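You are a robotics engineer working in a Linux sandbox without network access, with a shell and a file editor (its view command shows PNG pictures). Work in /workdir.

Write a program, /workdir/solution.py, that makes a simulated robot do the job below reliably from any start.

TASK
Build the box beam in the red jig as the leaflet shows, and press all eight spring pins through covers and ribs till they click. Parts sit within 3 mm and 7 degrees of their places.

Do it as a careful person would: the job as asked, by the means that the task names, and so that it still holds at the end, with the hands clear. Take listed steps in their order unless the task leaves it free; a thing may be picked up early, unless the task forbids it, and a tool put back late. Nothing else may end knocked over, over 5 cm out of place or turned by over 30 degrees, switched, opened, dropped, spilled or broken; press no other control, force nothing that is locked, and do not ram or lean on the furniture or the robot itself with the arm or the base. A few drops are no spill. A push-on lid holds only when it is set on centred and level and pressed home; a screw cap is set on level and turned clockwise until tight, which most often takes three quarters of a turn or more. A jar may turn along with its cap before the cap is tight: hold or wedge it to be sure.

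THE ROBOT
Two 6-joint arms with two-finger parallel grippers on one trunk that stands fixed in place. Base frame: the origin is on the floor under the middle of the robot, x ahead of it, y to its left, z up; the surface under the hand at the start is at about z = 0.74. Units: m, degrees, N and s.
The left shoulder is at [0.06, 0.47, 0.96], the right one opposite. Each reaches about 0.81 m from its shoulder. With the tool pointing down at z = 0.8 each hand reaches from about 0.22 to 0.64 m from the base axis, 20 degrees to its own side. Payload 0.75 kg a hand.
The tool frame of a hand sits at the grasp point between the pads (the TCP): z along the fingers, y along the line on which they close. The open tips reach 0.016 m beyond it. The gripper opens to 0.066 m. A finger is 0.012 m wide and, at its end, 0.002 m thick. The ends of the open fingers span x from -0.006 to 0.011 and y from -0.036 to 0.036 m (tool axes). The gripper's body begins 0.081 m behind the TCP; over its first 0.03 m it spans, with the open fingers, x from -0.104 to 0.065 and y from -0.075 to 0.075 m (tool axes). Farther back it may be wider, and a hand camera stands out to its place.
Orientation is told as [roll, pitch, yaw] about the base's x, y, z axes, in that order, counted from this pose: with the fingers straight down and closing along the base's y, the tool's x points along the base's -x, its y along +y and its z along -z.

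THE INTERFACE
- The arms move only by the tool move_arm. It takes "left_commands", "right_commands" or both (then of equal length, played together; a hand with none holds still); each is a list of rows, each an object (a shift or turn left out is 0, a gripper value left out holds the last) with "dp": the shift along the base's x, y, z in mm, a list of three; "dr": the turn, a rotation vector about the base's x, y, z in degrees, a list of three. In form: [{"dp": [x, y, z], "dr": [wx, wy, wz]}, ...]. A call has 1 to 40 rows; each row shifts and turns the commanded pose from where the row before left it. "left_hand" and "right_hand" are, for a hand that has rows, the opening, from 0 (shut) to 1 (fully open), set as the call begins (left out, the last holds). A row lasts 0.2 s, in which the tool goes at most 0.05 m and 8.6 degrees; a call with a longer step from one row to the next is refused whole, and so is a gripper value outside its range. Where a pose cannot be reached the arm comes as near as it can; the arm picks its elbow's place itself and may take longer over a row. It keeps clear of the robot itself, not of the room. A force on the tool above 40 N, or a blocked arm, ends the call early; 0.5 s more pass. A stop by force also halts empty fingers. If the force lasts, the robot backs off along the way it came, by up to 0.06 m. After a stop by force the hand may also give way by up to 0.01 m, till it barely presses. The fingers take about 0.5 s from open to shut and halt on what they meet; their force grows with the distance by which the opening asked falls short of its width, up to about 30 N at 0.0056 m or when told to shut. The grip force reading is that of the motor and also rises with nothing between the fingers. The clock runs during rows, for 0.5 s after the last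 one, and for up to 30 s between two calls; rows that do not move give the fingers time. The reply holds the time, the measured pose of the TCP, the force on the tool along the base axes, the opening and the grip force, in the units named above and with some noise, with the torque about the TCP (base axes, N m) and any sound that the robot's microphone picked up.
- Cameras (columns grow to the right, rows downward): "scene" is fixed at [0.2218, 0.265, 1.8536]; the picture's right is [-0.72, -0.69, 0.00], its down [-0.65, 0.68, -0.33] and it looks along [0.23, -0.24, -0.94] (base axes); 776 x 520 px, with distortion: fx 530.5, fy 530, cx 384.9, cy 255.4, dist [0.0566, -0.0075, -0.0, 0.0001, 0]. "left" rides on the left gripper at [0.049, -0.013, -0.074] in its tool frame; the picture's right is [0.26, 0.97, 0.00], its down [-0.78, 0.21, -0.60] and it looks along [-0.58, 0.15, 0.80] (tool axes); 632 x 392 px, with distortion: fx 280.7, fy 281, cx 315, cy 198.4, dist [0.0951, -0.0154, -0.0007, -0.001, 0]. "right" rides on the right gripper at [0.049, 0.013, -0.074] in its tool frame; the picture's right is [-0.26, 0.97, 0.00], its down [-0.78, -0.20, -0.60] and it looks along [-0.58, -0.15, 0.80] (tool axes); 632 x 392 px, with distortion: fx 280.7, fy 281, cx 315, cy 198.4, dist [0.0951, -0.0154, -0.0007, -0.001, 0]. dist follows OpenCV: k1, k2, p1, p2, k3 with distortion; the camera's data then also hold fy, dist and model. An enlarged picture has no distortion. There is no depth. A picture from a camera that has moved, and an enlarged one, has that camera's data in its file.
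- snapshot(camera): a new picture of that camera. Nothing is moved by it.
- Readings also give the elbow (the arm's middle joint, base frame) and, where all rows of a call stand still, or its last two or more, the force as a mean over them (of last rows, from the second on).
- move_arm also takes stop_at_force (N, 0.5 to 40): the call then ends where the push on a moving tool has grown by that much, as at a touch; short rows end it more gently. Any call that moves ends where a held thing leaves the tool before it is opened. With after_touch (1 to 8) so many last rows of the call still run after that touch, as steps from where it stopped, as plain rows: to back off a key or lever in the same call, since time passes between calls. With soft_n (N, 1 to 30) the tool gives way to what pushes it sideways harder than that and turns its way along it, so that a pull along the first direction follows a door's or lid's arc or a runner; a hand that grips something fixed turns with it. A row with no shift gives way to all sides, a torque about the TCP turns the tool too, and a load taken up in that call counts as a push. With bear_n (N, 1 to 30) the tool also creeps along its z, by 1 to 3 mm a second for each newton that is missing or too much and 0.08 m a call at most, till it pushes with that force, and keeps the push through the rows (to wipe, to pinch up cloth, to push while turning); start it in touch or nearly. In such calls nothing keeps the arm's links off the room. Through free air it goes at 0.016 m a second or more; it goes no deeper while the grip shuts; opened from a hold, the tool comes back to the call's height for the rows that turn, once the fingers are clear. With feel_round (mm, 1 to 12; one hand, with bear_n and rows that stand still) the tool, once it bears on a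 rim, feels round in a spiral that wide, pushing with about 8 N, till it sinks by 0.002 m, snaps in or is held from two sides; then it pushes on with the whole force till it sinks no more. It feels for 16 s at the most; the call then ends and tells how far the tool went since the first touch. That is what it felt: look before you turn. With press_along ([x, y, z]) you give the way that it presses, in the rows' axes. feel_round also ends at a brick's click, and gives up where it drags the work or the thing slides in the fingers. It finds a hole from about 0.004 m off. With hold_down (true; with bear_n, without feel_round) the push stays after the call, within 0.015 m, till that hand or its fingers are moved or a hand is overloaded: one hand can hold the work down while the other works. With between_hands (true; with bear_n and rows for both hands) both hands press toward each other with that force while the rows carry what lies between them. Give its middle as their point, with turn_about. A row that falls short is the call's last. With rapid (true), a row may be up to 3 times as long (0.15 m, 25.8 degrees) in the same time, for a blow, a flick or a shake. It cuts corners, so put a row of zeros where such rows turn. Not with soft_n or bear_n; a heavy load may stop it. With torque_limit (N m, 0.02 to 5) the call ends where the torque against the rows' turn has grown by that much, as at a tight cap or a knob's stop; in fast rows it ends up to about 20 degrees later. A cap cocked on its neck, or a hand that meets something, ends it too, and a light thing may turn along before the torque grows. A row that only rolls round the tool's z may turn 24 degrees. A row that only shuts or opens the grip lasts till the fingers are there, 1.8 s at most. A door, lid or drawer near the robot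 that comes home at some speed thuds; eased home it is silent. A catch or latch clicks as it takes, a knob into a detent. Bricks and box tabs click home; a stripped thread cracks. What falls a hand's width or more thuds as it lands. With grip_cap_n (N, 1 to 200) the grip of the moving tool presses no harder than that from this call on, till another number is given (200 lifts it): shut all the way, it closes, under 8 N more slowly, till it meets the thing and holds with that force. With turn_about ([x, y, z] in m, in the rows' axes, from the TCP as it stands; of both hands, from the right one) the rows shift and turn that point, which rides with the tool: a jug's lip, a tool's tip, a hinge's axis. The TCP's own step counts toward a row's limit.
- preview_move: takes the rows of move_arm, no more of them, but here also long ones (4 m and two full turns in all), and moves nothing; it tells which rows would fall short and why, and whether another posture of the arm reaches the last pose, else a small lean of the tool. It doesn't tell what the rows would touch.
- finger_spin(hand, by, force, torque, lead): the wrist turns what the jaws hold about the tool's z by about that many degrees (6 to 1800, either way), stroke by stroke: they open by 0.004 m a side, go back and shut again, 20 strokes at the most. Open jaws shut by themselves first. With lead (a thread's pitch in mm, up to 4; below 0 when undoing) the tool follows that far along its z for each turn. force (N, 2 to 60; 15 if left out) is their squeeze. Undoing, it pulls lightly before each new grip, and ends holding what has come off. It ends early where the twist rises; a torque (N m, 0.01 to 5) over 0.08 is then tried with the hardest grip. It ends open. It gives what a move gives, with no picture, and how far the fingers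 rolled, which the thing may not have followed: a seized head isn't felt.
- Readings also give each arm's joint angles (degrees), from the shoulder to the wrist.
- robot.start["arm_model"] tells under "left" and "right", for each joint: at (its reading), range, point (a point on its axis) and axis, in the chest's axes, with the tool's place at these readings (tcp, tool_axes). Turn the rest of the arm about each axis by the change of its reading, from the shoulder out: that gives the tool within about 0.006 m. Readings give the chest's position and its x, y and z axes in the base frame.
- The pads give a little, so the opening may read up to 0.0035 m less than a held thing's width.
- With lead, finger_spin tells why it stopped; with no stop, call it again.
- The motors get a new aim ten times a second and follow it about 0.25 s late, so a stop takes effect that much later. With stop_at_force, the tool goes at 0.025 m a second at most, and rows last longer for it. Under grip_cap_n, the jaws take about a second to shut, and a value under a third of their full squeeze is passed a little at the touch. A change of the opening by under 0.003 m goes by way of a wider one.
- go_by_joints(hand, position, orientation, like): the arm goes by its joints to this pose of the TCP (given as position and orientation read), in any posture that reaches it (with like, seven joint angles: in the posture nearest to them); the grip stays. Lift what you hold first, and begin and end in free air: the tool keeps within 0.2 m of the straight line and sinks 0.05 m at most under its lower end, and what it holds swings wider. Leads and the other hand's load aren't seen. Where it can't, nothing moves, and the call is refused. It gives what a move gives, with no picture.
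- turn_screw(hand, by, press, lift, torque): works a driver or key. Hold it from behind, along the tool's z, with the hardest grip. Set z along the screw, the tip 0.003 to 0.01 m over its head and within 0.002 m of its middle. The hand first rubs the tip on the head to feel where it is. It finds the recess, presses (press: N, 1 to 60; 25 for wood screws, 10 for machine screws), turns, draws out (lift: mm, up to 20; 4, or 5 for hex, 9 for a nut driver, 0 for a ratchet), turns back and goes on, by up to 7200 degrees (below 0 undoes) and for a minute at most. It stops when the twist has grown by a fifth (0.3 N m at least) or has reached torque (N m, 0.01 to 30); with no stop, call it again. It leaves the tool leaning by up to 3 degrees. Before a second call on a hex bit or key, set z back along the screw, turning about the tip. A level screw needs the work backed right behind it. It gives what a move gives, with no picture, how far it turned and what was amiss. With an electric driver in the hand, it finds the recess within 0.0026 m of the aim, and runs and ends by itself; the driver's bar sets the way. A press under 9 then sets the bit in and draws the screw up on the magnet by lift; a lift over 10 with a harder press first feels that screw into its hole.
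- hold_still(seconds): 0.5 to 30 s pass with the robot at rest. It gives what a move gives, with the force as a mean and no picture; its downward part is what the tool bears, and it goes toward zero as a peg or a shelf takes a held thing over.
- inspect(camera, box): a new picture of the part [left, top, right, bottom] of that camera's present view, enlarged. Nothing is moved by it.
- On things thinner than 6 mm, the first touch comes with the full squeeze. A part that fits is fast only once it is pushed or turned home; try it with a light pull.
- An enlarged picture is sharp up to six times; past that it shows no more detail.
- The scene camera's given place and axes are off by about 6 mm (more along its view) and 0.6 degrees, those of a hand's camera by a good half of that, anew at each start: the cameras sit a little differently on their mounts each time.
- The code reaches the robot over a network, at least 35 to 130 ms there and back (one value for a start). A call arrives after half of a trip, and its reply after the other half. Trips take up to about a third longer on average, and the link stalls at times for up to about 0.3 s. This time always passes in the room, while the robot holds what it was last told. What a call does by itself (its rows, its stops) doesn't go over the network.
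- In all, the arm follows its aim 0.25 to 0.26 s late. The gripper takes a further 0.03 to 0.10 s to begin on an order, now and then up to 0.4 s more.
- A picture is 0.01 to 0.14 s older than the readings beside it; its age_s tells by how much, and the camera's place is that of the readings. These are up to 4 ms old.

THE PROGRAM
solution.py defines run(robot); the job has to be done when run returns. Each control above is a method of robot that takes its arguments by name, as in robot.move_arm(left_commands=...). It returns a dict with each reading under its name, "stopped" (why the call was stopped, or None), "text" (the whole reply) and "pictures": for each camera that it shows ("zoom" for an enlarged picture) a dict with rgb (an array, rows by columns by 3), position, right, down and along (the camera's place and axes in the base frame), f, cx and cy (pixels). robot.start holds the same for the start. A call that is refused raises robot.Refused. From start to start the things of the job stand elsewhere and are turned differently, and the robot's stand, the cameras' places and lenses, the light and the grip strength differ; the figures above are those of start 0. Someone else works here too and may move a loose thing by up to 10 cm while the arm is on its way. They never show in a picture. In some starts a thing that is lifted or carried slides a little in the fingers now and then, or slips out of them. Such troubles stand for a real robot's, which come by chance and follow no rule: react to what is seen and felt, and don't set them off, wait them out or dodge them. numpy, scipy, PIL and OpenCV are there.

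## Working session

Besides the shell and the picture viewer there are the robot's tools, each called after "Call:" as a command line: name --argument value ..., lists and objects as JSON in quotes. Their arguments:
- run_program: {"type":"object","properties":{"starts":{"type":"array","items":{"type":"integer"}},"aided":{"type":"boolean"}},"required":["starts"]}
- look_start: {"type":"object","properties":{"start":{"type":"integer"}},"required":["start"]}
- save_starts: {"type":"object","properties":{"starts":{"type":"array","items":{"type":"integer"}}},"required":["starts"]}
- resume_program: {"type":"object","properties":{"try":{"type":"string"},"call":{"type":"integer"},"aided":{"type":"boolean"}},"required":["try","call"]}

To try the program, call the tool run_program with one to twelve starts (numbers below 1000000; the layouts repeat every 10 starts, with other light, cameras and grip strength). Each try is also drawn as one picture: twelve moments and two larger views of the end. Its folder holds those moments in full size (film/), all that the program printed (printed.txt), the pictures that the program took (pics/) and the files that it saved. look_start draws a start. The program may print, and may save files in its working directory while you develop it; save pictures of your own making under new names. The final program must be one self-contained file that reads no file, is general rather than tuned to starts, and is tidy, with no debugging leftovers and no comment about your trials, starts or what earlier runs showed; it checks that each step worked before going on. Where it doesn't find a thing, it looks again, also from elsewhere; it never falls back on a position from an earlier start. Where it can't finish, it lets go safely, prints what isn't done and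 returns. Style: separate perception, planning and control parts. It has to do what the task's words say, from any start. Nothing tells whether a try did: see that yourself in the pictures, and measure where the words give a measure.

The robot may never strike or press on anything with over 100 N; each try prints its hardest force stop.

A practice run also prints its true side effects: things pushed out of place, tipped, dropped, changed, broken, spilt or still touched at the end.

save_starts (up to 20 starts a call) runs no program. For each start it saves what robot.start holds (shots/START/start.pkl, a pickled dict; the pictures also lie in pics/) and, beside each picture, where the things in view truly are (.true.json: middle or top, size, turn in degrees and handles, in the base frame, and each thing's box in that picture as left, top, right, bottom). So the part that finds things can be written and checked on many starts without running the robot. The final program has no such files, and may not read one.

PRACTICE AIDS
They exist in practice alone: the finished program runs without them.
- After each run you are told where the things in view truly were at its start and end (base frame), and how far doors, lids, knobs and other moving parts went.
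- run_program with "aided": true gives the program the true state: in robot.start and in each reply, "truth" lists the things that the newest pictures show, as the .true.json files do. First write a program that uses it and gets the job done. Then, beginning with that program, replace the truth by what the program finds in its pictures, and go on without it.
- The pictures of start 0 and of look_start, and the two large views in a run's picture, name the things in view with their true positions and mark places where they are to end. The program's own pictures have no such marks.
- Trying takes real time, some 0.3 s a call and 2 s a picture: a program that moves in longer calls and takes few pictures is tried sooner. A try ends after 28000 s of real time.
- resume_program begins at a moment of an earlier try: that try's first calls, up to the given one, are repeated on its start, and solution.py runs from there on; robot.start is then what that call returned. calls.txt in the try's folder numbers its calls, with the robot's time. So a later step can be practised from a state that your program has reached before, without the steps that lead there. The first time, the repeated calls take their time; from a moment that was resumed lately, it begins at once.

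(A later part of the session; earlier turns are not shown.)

```bash
cd /workdir; cat src/e_planning.py
```

```text
# ======================================================================================
# PLANNING: room for the hand, grasps, and ways from a part's place to its goal
# ======================================================================================

FULL_OPENING, EMPTY_WIDTH = 66.0, 0.45
PLATFORM = box_shape((-200, -620, 700), (190, 620, 835))
FREE_HEIGHT = TABLE + 100
HOVER = 35.0


@functools.lru_cache(maxsize=None)
def hand_shape(opening, side):
    """The room that a hand takes, in the tool's frame; all but the fingers have some to spare."""
    shape, half = Shape(), opening / 2
    sections = [(16, -3, 8, 0, 2.2), (-34, -19, 19, 3, 21), (-45, -22, 27, 3, 23), (-76, -27, 27, 3, 26)]
    for sign in (1, -1):
        rings = [[(x, sign * (half + y), z) for x, y in rectangle(*sides)] for z, *sides in sections]
        shape.solids += [np.vstack(rings[:2]), np.vstack(rings[1:])]
    camera = -13 if side == "left" else 13
    for low, high in (((-32, -78, -110), (27, 78, -73)), ((-118, -28, -143), (-55, 28, -87)),
                      ((20, camera - 17, -100), (68, camera + 17, -66)), ((-58, -36, -235), (40, 36, -106))):
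        shape.solid(rectangle(low[0], high[0], low[1], high[1]), 2, low[2], high[2])
    return shape


def hand_on_table(opening, side, tool):
    """The hand's shape, and the tool's pose lifted as far as the table would lift it."""
    hand = hand_shape(opening, side)
    return hand, shifted(tool, max(TABLE - carry(tool, hand.corners())[:, 2].min(), 0) * Z)


def depth_in(planes, points):
    """The least distance of the points from the convex solids; below zero inside."""
    if not len(planes) or not len(points):
        return np.inf
    return float((planes[..., :3] @ points.T.astype(np.float32) + planes[..., 3:]).max(1).min())


class Room:
    """What a hand may run into above the table: some shapes, each a (shape, pose)."""

    def __init__(self, things):
        self.things = [(shape, at, inverse(at), carry(at, shape.corners())) for shape, at in things]
        self.low = np.array([corners.min(0) for *_, corners in self.things]).reshape(-1, 3)
        self.high = np.array([corners.max(0) for *_, corners in self.things]).reshape(-1, 3)

    def clearance(self, shape, at, enough=8.0):
        """How far a shape stays from everything, up to enough."""
        solids = [carry(at, solid) for solid in shape.solids]
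        corners, back = np.vstack(solids), inverse(at)
        low, high = (np.array([extreme(solid, 0) for solid in solids]) for extreme in (np.min, np.max))
        meets = ((low[:, None] < self.high + enough) & (high[:, None] > self.low - enough)).all(2)
        least = enough
        for index in np.flatnonzero(meets.any(0)):
            other, there, from_there, _ = self.things[index]
            least = min(least, depth_in(other.planes(), carry(from_there, corners)),
                        depth_in(shape.planes()[meets[:, index]], carry(back @ there, other.ridges())))
        return least


def raised(model, tool, points, height):
    """The tool lifted till these points of it are at that height, and drawn in as far as the reach asks."""
    tool = shifted(tool, max(height - carry(tool, points)[:, 2].min(), 0) * Z)
    inward = -model.outward(tool)
    for _ in range(40):
        if model.joints(tool)[2] > model.linkage.crook + 19:
            break
        tool = shifted(tool, 4 * inward)
    return tool


def stand_off(model, tool, carried, room, back=40.0):
    """The tool drawn back along its fingers, and lifted till all that it carries is clear: a place to look from."""
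    tool = shifted(tool, -back * tool[:3, 2])
    for _ in range(20):
        tool = raised(model, shifted(tool, 5 * Z), np.zeros((1, 3)), 0)
        if all(room.clearance(shape, tool @ at, 15) >= 15 for shape, at in carried):
            break
    return tool


def straight(model, start, end, near):
    steps = int(np.linalg.norm(gap(start, end)) / 30) + 1
    return [model.joints(nudged(start, gap(start, end) * k / steps), near) for k in range(1, steps + 1)]


def plan_path(model, q, goal, carried, room):
    """Joint angles that lead to the goal: straight if it is near, else over the things. Carried: the (shape, pose) on the tool."""
    points = np.vstack([carry(at, shape.corners()) for shape, at in carried])
    start, end = model.tool(q), model.joints(goal)
    if np.linalg.norm(gap(start, goal)) < 100 and np.abs(end - q).max() < 30:
        path = straight(model, start, goal, q)
        if all(room.clearance(shape, model.tool(step) @ at, 12) >= 12 for step in path for shape, at in carried):
            return path
    trials = []
    for height, draw in itertools.product((0, 30, 70, 130), (0, 60, 140)):
        ups = [raised(model, tool, points, FREE_HEIGHT + height) for tool in (start, goal)]
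        ins = [shifted(up, draw * unit((model.linkage.shoulder - up[:3, 3]) * [1, 1, 0])) for up in ups]
        first, last = model.joints(ins[0], q), model.joints(ins[1], end)
        between = [model.tool(step) for step in np.linspace(first, last, int(np.abs(last - first).max() / 12) + 3)]
        least = min(min(carry(tool, points)[:, 2].min() - FREE_HEIGHT + 20 for tool in between),
                    min(room.clearance(shape, tool @ at, 25) - 15 for tool in between[1:-1] for shape, at in carried))
        path = straight(model, start, ups[0], q) + [first, last, model.joints(ups[1], end)]
        trials.append((least, path + straight(model, ups[1], goal, end)))
        if least > 9:
            break
    return max(trials, key=lambda trial: trial[0])[1]


def paced(path, top=38.0, gain=9.0):
    """Samples of a path of joint angles, one a row, that gather speed gently and slow down for corners; then a rest."""
    legs = np.diff(path, axis=0) * [10, 10, 9, 5, 5, 5]
    lengths = np.linalg.norm(legs, axis=1) + 1e-6
    marks, real = np.r_[0, np.cumsum(lengths)], np.flatnonzero(lengths > 0.5)
    bends = np.linalg.norm(np.diff(legs[real] / lengths[real, None], axis=0), axis=1)
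    corners, limits = np.r_[0, marks[real[1:]], marks[-1]], gain / np.r_[2, np.maximum(bends, gain / top), 2]
    along, speed = [0.0], 0.0
    while along[-1] < marks[-1]:
        speed = min(top, speed + gain, np.sqrt(limits ** 2 + 2 * gain * np.abs(corners - along[-1] - speed / 2)).min())
        along.append(along[-1] + speed)
    along = np.r_[along[1:], along[-1]] * marks[-1] / along[-1]
    return np.column_stack([np.interp(along, marks, angles) for angles in path.T])


def viewpoint(model, target, distance, tilt, swing, roll, high=0.0):
    """A tool pose whose camera faces the target, or has it high in its picture, over the fingers.

    The tool tilts away from the shoulder, is swung aside, and is rolled.
    """
    away = target - model.linkage.shoulder
    rotation = about_z(np.degrees(np.arctan2(away[1], away[0])) + swing) @ about_y(-tilt) @ POINTING_DOWN @ about_z(roll)
    camera = pose(rotation=rotation) @ inverse(model.fingers)
    tool = pose(target - distance * unit(camera[:3, 2] - high * camera[:3, 1]) - camera[:3, 3], rotation)
    return raised(model, tool, hand_shape(FULL_OPENING, model.side).corners(), FREE_HEIGHT)


def best_view(model, target, distances, room, dislike):
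    """The easiest free tool pose whose camera faces the target. Dislike gives a cost for the direction of the sight."""
    choices = []
    for distance, tilt, swing, roll in itertools.product(distances, range(0, 76, 15), range(-40, 41, 20), (-150, 150, 0)):
        tool = viewpoint(model, target, distance, tilt, swing, roll, 0.3)
        camera = tool @ inverse(model.fingers)
        sight = target - camera[:3, 3]
        if angle_between(sight, camera[:3, 2] - 0.3 * camera[:3, 1]) < 12 and sight[2] < -0.3 * distance:
            cost = model.strain(model.joints(tool)) + np.linalg.norm(sight) / 200 + dislike(unit(sight))
            choices.append((cost, len(choices), tool))
    hand = hand_shape(FULL_OPENING, model.side)
    return next((tool for cost, _, tool in sorted(choices) if cost < 9 and room.clearance(hand, tool, 40) >= 40), None)


class Grasp:
    """A pinch of a part: the tool's pose in the part's frame, the pinched point and the width between the pads.

    A grasp that isn't fine only serves to move the part to another place on the table.
    The fingers may come up to the twist off square, and turn the part as they shut.
    """

    def __init__(self, tool, point, width, cost=0.0, fine=True, twist=0):
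        self.tool, self.point, self.width = tool, np.array(point, float), width
        self.cost, self.fine, self.twist = cost, fine, twist

    def matches(self, width):
        return max(self.width - 4, EMPTY_WIDTH) < width < self.width + 3


def both_ways(*values):
    return [0] + [sign * value for value in values for sign in (1, -1)]


TILTS = both_ways(15, 25, 32, 37, 42, 47, 52, 58)


def fan(points, closing, up, width, floor, tilts=TILTS, **traits):
    """Pinches at some (point, cost), from above and tilted about the closing line, with the camera on either side.

    The fingers pass the point as far as they can while their lowest corner sinks no more than floor below it.
    """
    grasps = []
    for (point, cost), tilt, flip in itertools.product(points, tilts, (1, -1)):
        toward, slope = -turn(tilt * closing) @ up, np.radians(abs(tilt))
        across = np.cross(flip * closing, toward)
        depth = min((floor - 5.5 * np.sin(slope)) / np.cos(slope), 8.0)
        tool = pose(point + (depth - 16) * toward - 2.5 * across, np.c_[across, flip * closing, toward])
        grasps.append(Grasp(tool, point, width, cost, **traits))
    return grasps


rough = functools.partial(fan, fine=False)


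def side_on(grasps):
    """Adds a cost to those pinches in which the hand's camera would look along the part's z axis."""
    for grasp in grasps:
        grasp.cost += 1.5 * unit(carry(grasp.tool, (49, 0, -74)) - grasp.point)[2] ** 4
    return grasps


GRASPS = {
    CHANNEL: fan([((x, 0, 30), (x / 10) ** 2) for x in both_ways(10, 18)], Y, Z, 54, 12),
    RIB: fan([((0, y, 34), (y / 14) ** 2) for y in both_ways(8, 15)], X, Z, 18, 9, twist=15),
    BAFFLE: fan([((0, y, z), (y / 25) ** 2 + (z < 55) * 0.2) for y in both_ways(10, 19) for z in (57, 46)], X, Z, 2, 8),
    COVER: fan([((x, 0, 11), (x / 28) ** 2) for x in both_ways(15, 30, 45)], Y, Z, 15, 7, twist=46),
    PIN: side_on(fan([((0, 0, 29), 0), ((0, 0, 32), 0.5), ((0, 0, 23), 0.3)], Y, -X, 12, 5.4, twist=58)),
}
ROUGH_GRASPS = {
    RIB: rough([((0, y, 38.5), 1) for y in both_ways(6)], X, Z, 18, 9, TILTS[5:], twist=42)
    + rough([((3, y, z), 0.5) for y in both_ways(15) for z in (0.8, 37)], Z, X, 2, 8, twist=52)
    + rough([((-8, 0, 34), 3)], Y, Z, 60, 9)
    + rough([((2, 0, 37), 1)], Y, X, 49, 7.5)
    + rough([((-8, 0, 16), 1)], Y, -X, 49, 9)
    + rough([((-8, 0, 12), 2)], Y, -Z, 49, 8)
    + rough([((0, y, 4), abs(y) / 10) for y in both_ways(12)], X, -Z, 18, 9, twist=15)
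    + [grasp for up in (X, -X) for grasp in rough([((0, y, 19), 1) for y in both_ways(12)], Z, up, 38, 7.5)],
    BAFFLE: [grasp for up in (X, -X) for grasp in rough([((0, 0, 18), 1)], Y, up, 49, 1.5, TILTS[:5])]
    + rough([((0, y, 8), 1) for y in both_ways(12)], X, -Z, 2, 8)
    + [grasp for side in (1, -1) for grasp in rough([((0, 20 * side, z), 1) for z in (15, 35, 55)], X, side * Y, 2, 8)],
    COVER: rough([((x, 0, 1), 1 + (x / 28) ** 2) for x in both_ways(15, 30)], Y, -Z, 49, 8, twist=12),
    PIN: rough([((0, 0, 38), 2)], Y, -X, 14, 5.4, twist=36) + rough([((0, 0, 16), 2)], Y, -X, 12, 5.4, twist=36)
    + [grasp for side in (1, -1)
       for grasp in rough([((0, 1.5 * side, PIN_LENGTH / 2), 1.5)], Z, -X, PIN_LENGTH, 5.4, side * np.array(TILTS[1::2]))],
}
SPARES = (20, 12, 7)
TWISTS = {
    RIB: [(skew, 0) for skew in both_ways(15, 30, 42, 52)],
    COVER: [(skew, 0) for skew in both_ways(12, 24, 36, 46)],
    PIN: [(skew, roll) for roll in both_ways(14, 26, 36) for skew in both_ways(12, 24, 36, 48, 58) if abs(skew) < 30 or not roll],
}


class Reach:
    """What each grasp of a part costs one arm at each of some poses. Crowding is looked into only when asked.

    With twists there is one pose, and the hand comes skewed about the upright and rolled about the part's z axis
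    by each of these pairs of angles; the closing fingers then turn the part square.
    """

    def __init__(self, model, kind, grasps, poses, room, spares, rise=HOVER, twists=((0, 0),), held=False):
        self.model, self.kind, self.grasps, self.room, self.spares, self.held = model, kind, grasps, room, spares, held
        self.poses, self.twists = np.repeat(poses, len(twists), 0), np.tile(twists, (len(poses), 1))
        self.tools = self.poses[:, None] @ np.array([grasp.tool for grasp in grasps])
        pivots = carry(poses[0], [grasp.point for grasp in grasps])
        for place in np.flatnonzero(self.twists.any(1)):
            rotation = about_z(self.twists[place, 0]) @ turn(self.twists[place, 1] * poses[0][:3, 2])
            self.tools[place, :, :3] = rotation @ self.tools[place, :, :3]
            self.tools[place, :, :3, 3] += pivots - pivots @ rotation.T
        lifted = self.tools.copy()
        lifted[..., 2, 3] += rise
        self.cost = (model.strain(model.joints(self.tools)) + model.strain(model.joints(lifted))) / 2
        self.cost += ((self.twists != 0) + (self.twists / [24, 15]) ** 2).sum(1, keepdims=True)
        self.cost[np.abs(self.twists).max(1, keepdims=True) > [grasp.twist for grasp in grasps]] = np.inf
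        self.cost += (np.maximum(np.degrees(np.arccos(-self.tools[..., 2, 2].clip(-1, 1))) - 52, 0) / 8) ** 2
        floor = TABLE - 2 - 3 * held - np.abs(self.twists[:, 1:]) / 25
        for width in {grasp.width for grasp in grasps}:
            lowest = (self.tools[..., 2, :3] @ hand_shape(width, model.side).corners().T).min(-1) + self.tools[..., 2, 3]
            self.cost[(lowest < floor) & [grasp.width == width for grasp in grasps]] = np.inf
        self.own, self.fine = np.array([grasp.cost for grasp in grasps]), np.array([grasp.fine for grasp in grasps])
        self.openings = {}

    def check(self, place, index):
        """Adds the cost of crowding and picks the opening; tells whether that had been done before."""
        if (place, index) in self.openings:
            return True
        own, tool, choices = Room([(self.kind.shape, self.poses[place])] * (not self.held)), self.tools[place, index], []
        width, skewed, side = self.grasps[index].width, self.twists[place, 0] != 0, self.model.side
        for rank, spare in enumerate((18, 26, 38, 54) if skewed else self.spares):
            opening = min(width + spare, FULL_OPENING)
            (hand, landed), least = hand_on_table(opening, side, tool), 5.0
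            for above in (shifted(landed, rise * Z) for rise in (0, 10, 24)):
                least = min(least, self.room.clearance(hand, above, 5.0))
                if least < 0.2 or own.clearance(hand, above, 3.0) < (1.7 if skewed else 0.8):
                    break
< truncated lines 274-360 >
...mit:
            return None
        one, two = first[spot].argmin(), second[spot].argmin()
        if source.check_best(one) and goal.check_best(two) and put.check(spot, one) and take.check(spot, two):
            return Move(total[spot], source, one, put.poses[spot])


def handed_move(source, give, take, goal, spot_costs, limit):
    """Holds the part out so that the other hand can take it in a grasp that suits the goal.

    From a rough grasp any fine one is a gain, even if it doesn't suit the goal.
    """
    meeting = np.full((len(give.grasps), len(take.grasps)), np.inf)
    for giving, taking in zip(give.cost + spot_costs[:, None], take.cost):
        meeting = np.minimum(meeting, giving[:, None] + taking)
    meeting[give.tools[0, :, :3, 2] @ take.tools[0, :, :3, 2].T > 0.3] = np.inf
    tried, detour = set(), np.where(source.fine, np.inf, 8)[:, None]
    while True:
        total = meeting + (source.cost.min(0) + source.own / 2)[:, None] + np.minimum(goal.cost.min(0), detour) + goal.own
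        one, two = np.unravel_index(total.argmin(), total.shape)
        if not total[one, two] < limit:
            return None
        if not (source.check_best(one) and goal.check_best(two)):
            continue
        spot = (give.cost[:, one] + take.cost[:, two] + spot_costs).argmin()
        opening = min(take.grasps[two].width + 16, FULL_OPENING)
        if (one, two) in tried:
            taking = Reach(take.model, take.kind, [take.grasps[two]], [take.poses[spot]], take.room, (16,))
            taking.openings[0, 0] = opening
            return Move(total[one, two], source, one, give.poses[spot], taker=Move(0, taking, 0, None))
        giver = Room([(hand_shape(min(give.grasps[one].width + 16, FULL_OPENING), give.model.side), give.tools[spot, one])])
        hand, tool = hand_shape(opening, take.model.side), take.tools[spot, two]
        least = 12
        for by in (0 * Z, -20 * tool[:3, 2], -45 * tool[:3, 2], 20 * give.tools[spot, one, :3, 2], 12 * Z, -12 * Z):
            least = min(least, giver.clearance(hand, shifted(tool, by), 12)) if least > 4 else 0
        meeting[one, two] += ((12 - least) / 6) ** 2 if least > 4 else np.inf
        tried.add((one, two))


def meeting_spots(kind):
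    """Poses in which a part can be held out between the arms, and a cost for not being upright."""
    ups = [up for up in itertools.product((0, 1, -1), repeat=3) if any(up)]
    leans = [turn(unit(np.cross(up, Z) + 1e-6 * X) * angle_between(up, Z)) for up in ups]
    spots = [shifted(pose(rotation=about_z(yaw) @ lean) @ pose(-kind.centre), (x, y, 920))
             for lean in leans for yaw in range(0, 360, 30) for x, y in ((340, 0), (400, 50), (400, -50))]
    return spots, np.array([0.7 * (spot[2, 2] < 0.9) + 3 * (kind is not BAFFLE) for spot in spots])


def pressing_move(models, at, room):
    """The best pinch of a standing pin's plunger in which the fingers' lowest corners bear on its collar."""
    collar, grasps, moves = PIN_COLLAR * Z, [], []
    for grasp in fan([(collar, 0)], Y, Z, 7, 0)[2:]:
        corner = min(([x, 0, 16] for x in (-2.5, 7.5)), key=lambda corner: grasp.tool[2, :3] @ corner)
        tool = shifted(grasp.tool, collar - carry(grasp.tool, corner))
        grasps.append(Grasp(tool, collar, 7, (angle_between(tool[:3, 2], -Z) / 40) ** 2))
    for model in models:
        reach = Reach(model, PIN, grasps, [at @ level_pose((0, 0, 0), yaw) for yaw in range(0, 180, 12)], room, (14, 9), 15, held=True)
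        index, cost = reach.easiest()
        if np.isfinite(cost):
            moves.append(Move(cost, reach, index, at))
            moves[-1].approach = inverse(at) @ reach.tools[reach.cost[:, index].argmin(), index]
    return min(moves, key=Move.rank, default=None)


class Push:
    """A push with shut fingers: the tool's pose at its beginning, its way, and where the part should end.

    Its cost includes that of taking the part afterwards.
    """

    def __init__(self, cost, side, approach, way, outcome):
        self.cost, self.side, self.approach, self.way, self.outcome = cost, side, approach, way, outcome


def pushed(kind, at, room, contact, way):
    """Where a part slides if a fingertip that touches it at a point goes a level way; None if it would jam."""
    inertia = (np.ptp(kind.shape.corners(), axis=0) ** 2).sum() / 16
    contact = carry(inverse(at), contact)
    for step in [way / 6] * 6:
        middle = kind.middle(at)
        lever = (carry(at, contact) - middle) * [1, 1, 0]
        slide = (inertia * step + lever * (lever @ step)) / (inertia + lever @ lever)
        at = pose(middle + slide, turn(np.degrees(np.cross(lever, slide) / inertia))) @ shifted(at, -middle)
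    asides = [0 * way] + [length * about_z(angle) @ unit(way) for length in (3, 7) for angle in (0, 45, -45, 90, -90)]
    return next((shifted(at, aside) for aside in asides if room.clearance(kind.shape, shifted(at, aside), 1) > -0.5), None)


def pushing_tools(model, contact):
    """Poses of the shut hand in which its fingertips are over a point, and as low as that point."""
    away = contact - model.linkage.shoulder
    rotations = np.array([about_z(np.degrees(np.arctan2(away[1], away[0])) + swing) @ about_y(-tilt) @ POINTING_DOWN @ about_z(roll)
                          for tilt in (0, 12, 22, 30, 37, 43, 49, 55) for swing in range(-60, 61, 15) if tilt or not swing
                          for roll in range(-150, 151, 30)])
    tips = hand_shape(0, model.side).solids[0][:4] @ rotations.transpose(0, 2, 1)
    return np.array([pose(contact - [*tip.mean(0)[:2], tip[:, 2].min()], rotation) for tip, rotation in zip(tips, rotations)])


def push_start(model, kind, at, room, contact, way):
    """The best pose of the shut hand beside a point of a part from which it can go that way, and its cost."""
    hand, own, tools = hand_shape(0, model.side), Room([(kind.shape, at)]), pushing_tools(model, contact)
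    costs = sum(model.strain(model.joints(pose(by) @ tools)) for by in (-8 * unit(way), way, HOVER * Z)) / 3
    costs[(tools[:, 2, :3] @ hand.corners().T).min(1) + tools[:, 2, 3] < TABLE] = np.inf
    choices = [(np.inf, 0, None)]
    for k in [k for k in np.argsort(costs + np.arange(len(tools)) / 400)[:90] if costs[k] < 9]:
        starts = (shifted(tools[k], -back * unit(way)) for back in (4, 6, 9, 13, 18))
        start = next((start for start in starts if all(own.clearance(hand, shifted(start, rise * Z), 2) > 1.2 for rise in (0, 8, 20))), None)
        if start is None:
            continue
        least, strain = 4, model.strain(model.joints(np.array([shifted(start, by) for by in (-2 * Z, HOVER * Z, way + 4 * unit(way))])))
        for by in (0 * Z, 8 * Z, 20 * Z, way / 2, way, way + 8 * Z):
            least = min(least, room.clearance(hand, shifted(start, by), 4)) if least > 0.5 else 0
        if least > 0.5 and np.isfinite(strain).all():
            choices.append((strain.mean() / 2 + (4 - least) ** 2 / 4, k, start))
            if least > 3 or len(choices) > 8:
                break
    cost, _, start = min(choices)
    return cost, start


def freeing_push(models, kind, at, room, table_edge, tried=0):
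    """A push that leaves a part where it can be taken well. After some have been tried, others are chosen."""
    corners = carry(at, kind.shape.corners())
    outline = np.insert(cv2.convexHull(corners[:, :2].astype(np.float32))[:, 0], 2, corners[:, 2].min(), axis=1)
    contacts, options, pushes = [], [], []
    for a, b in zip(outline, np.roll(outline, -1, 0)):
        for contact in np.linspace(a, b, int(np.linalg.norm(b - a) / 10) + 3)[1:-1]:
            if all(np.linalg.norm(contact - other) > 0.12 * np.ptp(outline, axis=0).max() for other, _ in contacts):
                contacts.append((contact, unit(np.cross(Z, b - a))))
    for (contact, inward), swing in itertools.product(contacts, (0, 25, -25)):
        outcomes = []
        for length in (12, 22, 35, 55):
            way = length * about_z(swing) @ inward
            outcome = pushed(kind, at, room, contact, way)
            if outcome is None or abs(gap(at, outcome)[5]) > 65 or kind.middle(outcome)[0] < table_edge + 40:
                break
            sources = takings(models, kind, outcome, room, twisted=False)
            ease = min(min((source.cost + source.own).min() for source in sources), 14)
            outcomes.append((ease - room.clearance(kind.shape, outcome, 20) / 4 + length / 30 + abs(swing) / 40, length, way, outcome))
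        options += [(score, len(options), contact, way, outcome) for score, _, way, outcome in sorted(outcomes)[:1]]
    for _, _, contact, way, outcome in sorted(options):
        for model, height in itertools.product(models, (1.5, 6)[:1 + (np.ptp(corners[:, 2]) > 10)]):
            cost, start = push_start(model, kind, at, room, contact + height * Z, way)
            if start is not None:
                cost += min(taking_cost(models, kind, outcome, room, 14), 14)
                pushes.append(Push(cost, model.side, inverse(at) @ start, way + 4 * unit(way), outcome))
                break
        if len(pushes) >= 8 + tried or sum(push.cost < 3 for push in pushes) > tried:
            break
    return sorted(pushes, key=lambda push: push.cost)[tried % len(pushes)] if pushes else None


def free_table(room, nearest):
    """Places on the near part of the table, from that x on, and how far each lies from the things round it."""
    places = np.array([(x, y) for x in np.arange(nearest, 520, 22) for y in range(-396, 397, 22)])
    free = np.full(len(places), 200.0)
    for shape, _, _, corners in room.things:
        if shape is not PLATFORM:
            outline = cv2.convexHull(corners[:, :2].astype(np.float32))
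            free = np.minimum(free, [-cv2.pointPolygonTest(outline, tuple(place), True) for place in places])
    return places, free


def table_spots(kind, room, table_edge):
    """Poses in which a part can be set down on free table, and a cost for being near other things."""
    radius = np.linalg.norm(carry(kind.rests[0], kind.shape.corners())[:, :2], axis=1).max()
    places, free = free_table(room, table_edge + radius + 15)
    costs = (np.maximum(radius + 45 - free, 0) / 30) ** 2 + (places[:, 0] < table_edge + radius + 30) * 0.2
    chosen = []
    for k in np.argsort(costs + np.abs(places[:, 1]) / 300):
        if free[k] > 0.7 * radius + 12 and all(np.linalg.norm(places[k] - places[j]) > 30 for j in chosen):
            chosen.append(k)
    spots = [(level_pose((*places[k], TABLE), yaw) @ kind.rests[0], costs[k], free[k] > radius + 10)
             for k in chosen[:36] for yaw in range(0, 360 // len(kind.twins), 18)]
    spots = [(at, cost) for at, cost, roomy in spots if roomy or room.clearance(kind.shape, at, 10) >= 10]
    return [at for at, _ in spots], np.array([cost for _, cost in spots])


def dropping_tool(model, room, table_edge):
    """The hand pointing down, with its fingertips just over the freest part of the table that it reaches with ease."""
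    places, free = free_table(room, table_edge + 60)
    tools = np.array([pose((*place, TABLE + 17), POINTING_DOWN) for place in places])
    strain = model.strain(model.joints(pose(50 * Z) @ tools))
    return tools[np.argmin(strain - np.minimum(free, places[:, 0] - table_edge - 30).clip(None, 90) / 10)]


def stands_in_hole(at, home):
    return np.linalg.norm((at - home)[:2, 3]) < 3 and at[2, 3] - home[2, 3] < 11 and angle_between(at[:3, 2], Z) < 12


class Goal:
    """A part's place in the beam: the poses that fill it, and how far above them the part first meets the rest."""

    def __init__(self, kind, in_channel, rise):
        self.kind, self.in_channel, self.rise = kind, in_channel, rise

    def filled(self, channel):
        return self.kind.shape, channel @ self.in_channel

    def poses(self, channel):
        turns = [level_pose((0, 0, 0), yaw) for yaw in range(0, 360, 12)] if self.kind is PIN else self.kind.twins
        return [channel @ self.in_channel @ twin for twin in turns]


class Planner:
    """Finds the first carry of the cheapest way that takes a part to its goal.

    If other goals come first, the part is laid ready for the time when their parts are in the room too.
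    """

    def __init__(self, models, goal, earlier_goals, channel, shapes, table_edge):
        self.models, self.goal, self.kind, self.table_edge = models, goal, goal.kind, table_edge
        self.room, self.later_room = Room(shapes), Room(shapes + [other.filled(channel) for other in earlier_goals])
        self.poses, self.due = goal.poses(channel), not earlier_goals
        self.ends = [self.end(model, GRASPS[self.kind]) for model in models]

    def end(self, model, grasps, held=False):
        return Reach(model, self.kind, grasps, self.poses, self.later_room, (4,), self.goal.rise + 12, held=held)

    def from_table(self, at, failures):
        sources = takings(self.models, self.kind, at, self.room, failures)
        moves = [direct_move(source, self.end(source.model, source.grasps)) for source in sources * self.due]
        return self.best(sources, list(filter(None, moves)))

    def from_hand(self, model, grasp):
        source = Reach(model, self.kind, [grasp], self.poses[:1], self.room, (4,), held=True)
        source.cost[:], source.openings[0, 0] = 0, None
        move = self.due and direct_move(source, self.end(model, [grasp], held=True))
        return move if move and move.cost < 8 else self.best([source], [move] if move else [])

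    def best(self, sources, moves):
        """The best of these moves, and of those that lead to the goal by way of the table or of the other hand."""
        def limit():
            return min([move.rank() for move in moves], default=60)

        sources = [source for source in sources if np.isfinite(source.easiest()[1])]
        if sources and self.kind is not BAFFLE and limit() > 0.3:
            poses, costs = table_spots(self.kind, self.later_room, self.table_edge)
            takes = [(Reach(end.model, self.kind, end.grasps, poses, self.later_room, (20,)), end)
                     for end in self.ends if poses and np.isfinite(end.cost).any()]
            for source in sources * bool(takes):
                put = Reach(source.model, self.kind, source.grasps, poses, self.room, (20,), held=source.held)
                for take, end in takes:
                    moves += filter(None, [staged_move(source, put, take, end, costs, limit())])
        if self.kind in (RIB, BAFFLE, COVER) and limit() > (0.3 if self.kind is BAFFLE else 6):
            poses, costs = meeting_spots(self.kind)
            for source, end in itertools.product(sources, self.ends):
                if end.model is not source.model:
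                    give, take = (Reach(reach.model, self.kind, reach.grasps, poses, Room([]), (20,), 0) for reach in (source, end))
                    moves += filter(None, [handed_move(source, give, take, end, costs, limit())])
        return min(moves, key=Move.rank, default=None)
```

```bash
cd /workdir; cat src/f_arm.py src/b_shapes.py
```

```text
# ======================================================================================
# CONTROL: the arms
# ======================================================================================


class Slack:
    """How far each joint trails its aim: a sag by gravity, and a play by friction. Learnt on the way."""

    def __init__(self):
        sag_per_load = [0, -0.217, -0.25, -0.4, -0.45, 0]
        play = [0.16, 0.35, 0.25, 0.12, 0.22, 0.12]
        play_per_load = [0, 0.095, 0.06, 0, 0, 0]
        self.terms = np.column_stack([sag_per_load, play, play_per_load, np.zeros(6), np.zeros(6)])
        self.doubts = np.array([np.diag([b, 0.15, d, 0.2, 0.05]) ** 2
                                for b, d in zip([0, .04, .08, .3, .3, 0], [0, .03, .05, .1, .1, 0])])

    @staticmethod
    def _features(load, sense):
        return np.column_stack([load, sense, sense * np.abs(load), np.ones(6), sense])

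    def lag(self, load, sense):
        return (self.terms * self._features(load, sense)).sum(1)

    def forget(self, distance):
        """Far from where they were learnt, the local terms count for less."""
        self.doubts[:, 3, 3] += min(distance / 200, 1) * 0.15 ** 2 + 0.01 ** 2
        self.doubts[:, 4, 4] += min(distance / 200, 1) * 0.05 ** 2 + 0.01 ** 2

    def learn(self, load, sense, lag, slid, noise):
        """A joint that slid shows its lag; one that stuck shows only that the lag is no smaller."""
        features = self._features(load, sense)
        surprise = lag - self.lag(load, sense)
        for joint in np.flatnonzero(slid | (surprise * sense > 0)):
            lever = self.doubts[joint] @ features[joint]
            gain = lever / (lever @ features[joint] + noise ** 2)
            self.terms[joint] += gain * surprise[joint]
            self.doubts[joint] -= np.outer(gain, lever)


class Setback(Exception):
    """A step did not work out; the message says what was seen or felt."""


class Arm:
    """Moves one arm to true poses, making up for its errors, its sag and its play."""

    def __init__(self, robot, side):
        self.robot, self.side = robot, side
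        self.model, self.slack = ArmModel(robot.start, side), Slack()
        self.linkage = self.model.linkage
        self.take(robot.start)
        self.command, self.aim, self.astray = self.read, self.q, True
        self.opening, self.load, self.parked, self.sounds = FULL_OPENING, None, False, []

    @property
    def tool(self):
        return self.model.tool(self.q)

    @property
    def width(self):
        return 1000 * float(self.reading("grip_width"))

    def holds_something(self):
        return self.width > EMPTY_WIDTH

    def reading(self, name):
        return np.array(self.reply[f"{self.side}_{name}"], float)

    @property
    def payload(self):
        return self.load.kind.weight if self.load else 0.0

    def loads(self, q):
        return self.linkage.loads(q, self.payload)

    def call(self, control, **arguments):
        """Calls one of the robot's controls, and notes what was heard."""
        try:
            reply = getattr(self.robot, control)(**arguments)
        except self.robot.Refused as refusal:
            self.command, self.aim, self.astray = self.read, self.q, True
            raise Setback(f"{control} was refused: {refusal}") from refusal
        self.sounds += re.findall(r"\w+", " ".join(re.findall(r"heard:(.*)", reply["text"])))
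        return reply

    def take(self, reply):
        self.reply, self.read = reply, read_pose(reply, self.side)
        self.q = self.linkage.blend(self.reading("joint angles")[USED_JOINTS], self.read)

    def look(self, box=None):
        """A picture of the hand's camera, placed by the arm's model, in which the fingers count as a screen."""
        reply = self.call("snapshot", camera=self.side) if box is None else self.call("inspect", camera=self.side, box=box)
        picture = reply["pictures"][self.side if box is None else "zoom"]
        self.read = told_camera(picture) @ self.model.told_fingers
        self.q = self.linkage.blend(self.q, self.read)
        view = View(picture, self.model.camera(self.q))
        view.screens = [(fingers_shape(self.width), self.tool)]
        return view

    def anchor(self):
        """Gives the robot an absolute command near the present pose, so that the commanded pose is known."""
        wanted = self.linkage.tool(self.q + self.slack.lag(self.loads(self.q), np.zeros(6)))
        place = wanted[:3, 3].round()
        angles = Rotation.from_matrix(wanted[:3, :3] @ POINTING_DOWN).as_euler("xyz", degrees=True).round()
        self.take(self.call("go_by_joints", hand=self.side, position=(place / 1000).tolist(), orientation=angles.tolist(),
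                            like=np.insert(self.q, 2, 0).round(1).tolist()))
        self.command = pose(place, Rotation.from_euler("xyz", angles, degrees=True).as_matrix() @ POINTING_DOWN)
        self.aim, self.astray = self.linkage.solve(self.command), False

    def send(self, commands, opening=None, **options):
        """Sends the commanded pose through these poses. The robot rounds each row's shift to tenths."""
        rows = []
        for command in commands:
            whole = gap(self.command, command)
            parts = int(max(np.linalg.norm(whole[:3]) / 48, np.linalg.norm(whole[3:]) / 8.3)) + 1
            for _ in range(parts):
                rows.append(np.r_[(whole[:3] / parts).round(1), (whole[3:] / parts).round(2)])
                self.command = nudged(self.command, rows[-1])
        if opening is not None and opening != self.opening:
            self.opening, options[f"{self.side}_hand"] = opening, min(opening / FULL_OPENING, 1.0)
        self.aim, self.parked, before = self.linkage.solve(self.command), False, self.read
        for first in range(0, len(rows), 40):
            listed = [{"dp": row[:3].tolist(), "dr": row[3:].tolist()} for row in rows[first:first + 40]]
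            self.take(self.call("move_arm", **{f"{self.side}_commands": listed}, **options))
            trouble = self.reply["stopped"] or ("out of reach" if "out of reach" in self.reply["text"] else None)
            if trouble:
                self.command, self.aim, self.astray = self.read, self.q, True
                raise Setback(f"the {self.side} arm's move ended early: {trouble}")
        self.slack.forget(np.linalg.norm(gap(before, self.read) * [1, 1, 1, 3, 3, 3]))

    def grip(self, opening, force=200):
        self.send([self.command], opening, grip_cap_n=force)

    def hold(self, thing, in_hand, grasp):
        self.load, thing.state, thing.in_hand, thing.grasp, thing.sighted = thing, "held", in_hand, grasp, False

    def carried(self, opening=None):
        """The hand and its load, each a (shape, pose in the tool's frame)."""
        hand = [(hand_shape(max(self.width, opening or 0) // 4 * 4 + 4, self.side), np.eye(4))]
        return hand + [(self.load.kind.shape, self.load.in_hand)] if self.load else hand

    def travel(self, goal, room, opening=None):
        """Goes over the things to a tool pose."""
        if self.astray:
            self.anchor()
        self.sweep(plan_path(self.model, self.q, goal, self.carried(opening), room), opening=opening)

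    def glide(self, *tools, **options):
        """Goes through tool poses along straight lines."""
        if np.linalg.norm(gap(tools[-1], self.model.tool(self.model.joints(tools[-1])))) > 3:
            raise Setback(f"the {self.side} arm doesn't reach there")
        legs = zip((self.tool,) + tools, tools)
        self.sweep([q for start, end in legs for q in straight(self.model, start, end, self.q)], **options)

    def miss(self, goal, point):
        """The way from a point of the tool to where it would be in the goal pose."""
        return carry(goal, point) - carry(self.tool, point)

    def height(self, goal, point):
        return -self.miss(goal, point)[2]

    def step_to(self, goal, point, height, free=True):
        """A fine step down, which takes a point of the tool to a height over its place in the goal pose."""
        shift = self.miss(goal, point) + height * Z
        shift[:2] *= 0.8 * (np.linalg.norm(shift[:2]) > 0.3)
        self.nudge(shift, free)

    def lower(self, goal, point, heights, leeway, complaint):
        """Goes down by way of some heights over the goal pose, and complains if the tool stays behind."""
        for height in heights:
            self.step_to(goal, point, height, free=False)
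            if self.height(goal, point) > height + leeway:
                raise Setback(f"{complaint}, {self.height(goal, point):.0f} mm short")

    def line_up(self, goal, point, height, within):
        """Comes down till a point of the tool is at a height over its place in the goal pose, and in line with it."""
        for _ in range(4):
            self.glide(shifted(goal, (height + 18) * Z), shifted(goal, (height + 9) * Z))
            self.step_to(goal, point, height + 4)
            self.step_to(goal, point, height)
            if np.linalg.norm(self.miss(goal, point)[:2]) < within:
                break

    def press(self, force):
        """Pushes down with about this force (N), by aims that give each joint its share of it."""
        sinking = np.linalg.solve(self.linkage.jacobian(self.q), np.r_[-Z, 0, 0, 0])
        sense = np.clip(sinking / 0.04, -1, 1) * (force > 0)
        aim = self.q + self.slack.lag(self.linkage.loads(self.q, self.payload - force), sense)
        self.send([self.linkage.tool(step) for step in np.linspace(self.aim, aim, 4)[1:]])

    def park(self, room):
        """Swings the arm out to its side, clear of the work and of the scene camera's view."""
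        if not self.parked:
            outward = 1 if self.side == "left" else -1
            self.travel(pose(self.linkage.shoulder + (70, 250 * outward, 60), about_z(75 * outward) @ POINTING_DOWN), room)
            self.parked = True

    def sweep(self, path, free=True, **options):
        """Takes the joints through the path's angles, to within a millimetre or two at the tool."""
        begin = passed = self.q
        aims, sense = [self.aim], np.zeros(6)
        for q in self.model.spare_shoulder(self.q, path, self.payload):
            moving = np.abs(q - passed) > 0.03
            turned = moving & (np.sign(q - passed) != sense)
            sense, begin = np.where(turned, np.sign(q - passed), sense), np.where(turned, passed, begin)
            if turned.any():
                aims.append(np.where(moving, passed + self.slack.lag(self.loads(passed), sense), aims[-1]))
            aims.append(np.where(moving, q + self.slack.lag(self.loads(q), sense), aims[-1]))
            passed = np.where(moving, q, passed)
        self.send([self.linkage.tool(aim) for aim in paced(np.clip(aims, *self.linkage.limits.T))], **options)
        if free:
            self.slack.learn(self.loads(self.q), sense, self.aim - self.q, (self.q - begin) * sense > 0.2, 0.2)

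    def nudge(self, shift, free=True, **options):
        """Shifts the tool finely. The command isn't turned, since small turns make the wrist jitter."""
        shift = self.linkage.tool(self.model.joints(shifted(self.tool, shift)))[:3, 3] - self.linkage.tool(self.q)[:3, 3]
        length = np.linalg.norm(shift)
        parts = [1 - rest / length for rest in (22, 12, 6, 2.2) if rest < length - 1.5] + [1]
        q, aim, command, commands, sense = self.q, self.aim, self.command, [], np.zeros(6)
        begin, start = self.q, self.linkage.tool(self.q)[:3, 3]
        for part in parts:
            load = self.loads(q)
            upper = np.maximum(self.slack.lag(load, np.ones(6)), aim - q)
            lower = np.minimum(self.slack.lag(load, -np.ones(6)), aim - q)
            moves, steers = self.linkage.jacobian(q)[:3], np.linalg.inv(self.linkage.jacobian(aim))[:, :3]
            wanted = start + part * shift - self.linkage.tool(q)[:3, 3]
            step = wanted.copy()
            for _ in range(40):
                lag = aim + steers @ step - q
                step += 0.6 * (wanted - moves @ (lag - np.clip(lag, lower, upper)))
                step = wanted + np.clip(step - wanted, [-5, -5, -22], [5, 5, 22])
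            if part == 1 and np.linalg.norm(step) < 2:
                commands.append(shifted(command, step + 2.2 * Z))
            command = shifted(command, step)
            commands.append(command)
            aim = self.linkage.solve(command)
            slid = aim - q - np.clip(aim - q, lower, upper)
            turned = (np.abs(slid) > 0.01) & (np.sign(slid) != sense)
            sense, begin = np.where(turned, np.sign(slid), sense), np.where(turned, q, begin)
            q = q + slid
        self.send(commands, **options)
        if free:
            sense = np.where(np.abs(self.q - begin) > 0.1, np.sign(self.q - begin), sense)
            self.slack.learn(self.loads(self.q), sense, self.aim - self.q, (self.q - begin) * sense > 0.1, 0.06)


RIB_NOTCHES, BAFFLE_NOTCHES = (-103, -25, 25, 103), (-128, 0, 128)
COVER_HOLES = [(x, y) for x in (-30, 30) for y in (-16.5, 16.5)]
RACK_SLOTS = [pose((x, 0, 6)) for x in (-40, 0, 40)]
CHANNEL_PLAY = np.array([0.6, 0.6, 0, 0, 0, 0.25])
PIN_SHOULDER, PIN_COLLAR, PIN_LENGTH = 12.8, 38.5, 45.0


def channel_shape():
    shape, crest = Shape(), [(-135, 46)]
    for n in sorted(RIB_NOTCHES + BAFFLE_NOTCHES):
        crest += [(n - 3.4, 46), (n - 1.4, 43), (n - 1.4, 31), (n + 1.4, 31), (n + 1.4, 43), (n + 3.4, 46)]
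    crest += [(135, 46)]
    teeth = [(-135, 31), (-135, 43)] + crest + [(135, 43), (135, 31)]
    for side in (1, -1):
        for y, foot in ((27, 0), (25, 2)):
            shape.line(shape.lift([(-135, foot)] + crest + [(135, foot)], 1, side * y), True)
            shape.line([(side * 135, -y, foot), (side * 135, y, foot)])
        for x, z in crest:
            shape.line([(x, side * 27, z), (x, side * 25, z)])
        shape.solid(rectangle(-135, 135, 0, 31), 1, side * 27, side * 25)
        for first in range(0, len(teeth), 6):
            shape.solid(teeth[first:first + 6], 1, side * 27, side * 25)
    shape.solid(rectangle(-135, 135, -27, 27), 2, 0, 2)
    return shape


def web_shape(back, front, height):
    """The plate with two ears that ribs and baffles have in common."""
    shape, lower = Shape(), [(22.5, 0), (24.6, 2.6), (24.6, 29.5)]
    shape.prism(mirrored(lower + [(30, 29.5), (30, height)]), 0, back, front, convex=False)
    shape.solid(mirrored(lower), 0, back, front)
    shape.solid(rectangle(-30, 30, 29.5, height), 0, back, front)
    for x in (back, front):
        shape.ring((0, 18), 8.1, 0, x)
    return shape


def rib_shape():
    shape = web_shape(-9, -7, 38)
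    shape.prism(rectangle(-7, 9, -24.55, 24.55), 2, 36, 38)
    shape.prism(rectangle(-7, 9, -22.5, 22.5), 2, 0, 1.6)
    for y in (-16.5, 16.5):
        shape.ring((1, y), 2.6, 2, 38)
    return shape


def baffle_shape():
    shape = web_shape(-1, 1, 66)
    for x in (-1, 1):
        shape.ring((0, 57), 3.35, 0, x)
    return shape


def cover_shape():
    shape = Shape()
    shape.prism(mirrored([(5.5, 15), (5.5, 0), (24.5, 0), (24.5, 2), (7.5, 2), (7.5, 17)]), 0, -62.5, 62.5, convex=False)
    shape.solid(rectangle(-7.5, 7.5, 15, 17), 0, -62.5, 62.5)
    for side in (1, -1):
        shape.solid(rectangle(side * 5.5, side * 24.5, 0, 2), 0, -62.5, 62.5)
        shape.solid(rectangle(side * 5.5, side * 7.5, 0, 17), 0, -62.5, 62.5)
    for hole in COVER_HOLES:
        shape.ring(hole, 2.85, 2, 2)
    return shape


def pin_shape():
    return TurnedShape([(0, 0.7), (3.8, 2.1), (PIN_SHOULDER, 2.1), (PIN_SHOULDER, 6), (35.4, 6), (35.4, 7),
                        (PIN_COLLAR, 7), (PIN_COLLAR, 3.5), (PIN_LENGTH, 3.5)], rims=[0, 2, 3, 5, 6, 7, 8])


def jig_shape():
    shape = box_shape((-164.7, -54.75, 0.3), (164.7, 54.75, 9.1))
    shape.line(shape.lift(rectangle(-45.4, 45.4, 35.7, 50.2), 2, 10.1), True)
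    for end in (1, -1):
        shape.prism([(end * x, z) for x, z in ((135.6, 10), (149, 10), (149, 22.25), (138.45, 22.25), (135.6, 17.4))],
                    1, -26.95, 26.95)
        for side in (1, -1):
            shape.prism([(side * y, z) for y, z in ((27.55, 10), (43, 10), (43, 22.25), (30.4, 22.25), (27.55, 17.4))],
                        0, end * 105.1, end * 125)
            shape.ring((end * 155, side * 45), 3.5, 2, 10.2)
    return shape


def stand_shape(half_length, half_width, height, bolt, holes=()):
    """A plain block bolted to the table: the baffles' rack, or the pins' stand."""
    shape = box_shape((-half_length, -half_width, 0), (half_length, half_width, height))
    for signs in itertools.product((1, -1), repeat=2):
        shape.ring(np.multiply(signs, bolt), 3.4, 2, height + 0.5)
        for hole in holes:
            shape.ring(np.multiply(signs, hole), 2.6, 2, height)
    return shape


def fingers_shape(width):
    """The fingers as their own camera sees them, in the tool's frame."""
    shape, half = Shape(), width / 2 - 0.1
    for side in (1, -1):
        tip = np.array([(7.5, half, 16), (7.5, half + 1.5, 16), (-2.5, half + 1.5, 16), (-2.5, half, 16)]) * [1, side, 1]
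        root = np.array([(18, half + 3.7, -34), (18.5, half + 20.6, -34),
                         (-19, half + 20.6, -34), (-19, half + 4.5, -34)]) * [1, side, 1]
        shape.line(tip, True)
        for a, b in zip(tip, root):
            shape.line([a, a + 0.8 * (b - a)])
        shape.solids.append(np.vstack([tip, root]))
        shape.solids.append(np.vstack([root, [(x, side * (half + y), -64) for x in (-27, 27) for y in (5, 25)],
                                       [(27, side * (half + y), -45) for y in (5, 22)]]))
    return shape


def leaflet_shape():
    """The leaflet's stand, from the middle of its lower edge; it leans back along x."""
    shape = Shape()
    shape.line([(152, -211, 264), (0, -211, 0), (0, 211, 0), (152, 211, 264)])
    shape.solid([(0, 0), (152, 264), (190, 0)], 1, -211, 211)
    return shape


class Kind:
    """A sort of thing. Its rests are the ways it can lie on the table, its twins the turns that leave it alike.

    Its clarity is the least share of its edges that a picture of it shows.
    """

    def __init__(self, name, shape, colour, count=1, weight=0.0, rests=(np.eye(4),), two_fold=True):
        self.name, self.shape, self.colour, self.count, self.weight = name, shape, colour, count, weight
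        self.twins = [np.eye(4)] + [level_pose((0, 0, 0), 180)] * two_fold
        self.rests = []
        for rest in rests:
            corners = carry(rest, shape.corners())
            self.rests.append(shifted(rest, -np.r_[(corners.min(0) + corners.max(0))[:2] / 2, corners[:, 2].min()]))
        self.centre = (shape.corners().min(0) + shape.corners().max(0)) / 2
        self.clarity = 0.33 if isinstance(shape, TurnedShape) else 0.4

    def middle(self, at):
        return carry(at, self.centre)

    def tidy(self, at):
        """A pin looks alike however it is rolled; it is given the roll that keeps its y axis level."""
        if not isinstance(self.shape, TurnedShape) or abs(at[2, 2]) > 0.98:
            return at
        level = unit(np.cross(Z, at[:3, 2]))
        return pose(at[:3, 3], np.c_[np.cross(level, at[:3, 2]), level, at[:3, 2]])

    def agree(self, one, other):
        """Whether two poses are the same but for the play that a part has in its place."""
        corners = self.shape.corners() * ([0, 0, 1] if isinstance(self.shape, TurnedShape) else 1)
        return bool((np.abs(carry(one, corners) - carry(other, corners)) < [3.5, 3.5, 2.0]).all())

    def resemble(self, one, other):
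        """Whether two poses on the table could be taken for each other from afar."""
        return np.linalg.norm(self.middle(one) - self.middle(other)) < 9 and abs(np.sin(np.radians(gap(one, other)[5]))) < 0.2

    def overlap(self, one, other):
        """Whether two poses are too near each other to belong to two things."""
        return np.linalg.norm(self.middle(one) - self.middle(other)) < 0.8 * np.ptp(self.shape.corners(), axis=0).min() + 1


def tipped(axis, *angles):
    return [pose(rotation=turn(angle * axis)) for angle in angles]


JIG = Kind("jig", jig_shape(), "red", 1, two_fold=False)
LEAFLET = Kind("leaflet", leaflet_shape(), "white", 1, two_fold=False)
RACK = Kind("rack", stand_shape(65.2, 20.2, 21.3, (56, 12)), "plain", 1)
PIN_STAND = Kind("pin stand", stand_shape(78, 40.2, 16, (75, 37), [(18, 20), (54, 20)]), "white", 1)
CHANNEL = Kind("channel", channel_shape(), "plain", 1, 5.8)
RIB = Kind("rib", rib_shape(), "gold", 4, 0.5, tipped(Y, 0, -90, 90, 180), two_fold=False)
BAFFLE = Kind("baffle", baffle_shape(), "dark", 3, 0.5, tipped(Y, 90))
FULL_RACK = Kind("full rack", joined([(RACK.shape, np.eye(4))] + [(BAFFLE.shape, slot) for slot in RACK_SLOTS]), "plain", 1)
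COVER = Kind("cover", cover_shape(), "blue", 2, 1.5, tipped(X, 0, 180, 138.6))
PIN = Kind("pin", pin_shape(), "orange", 8, 0.2, tipped(Y, 87.5), two_fold=False)
```

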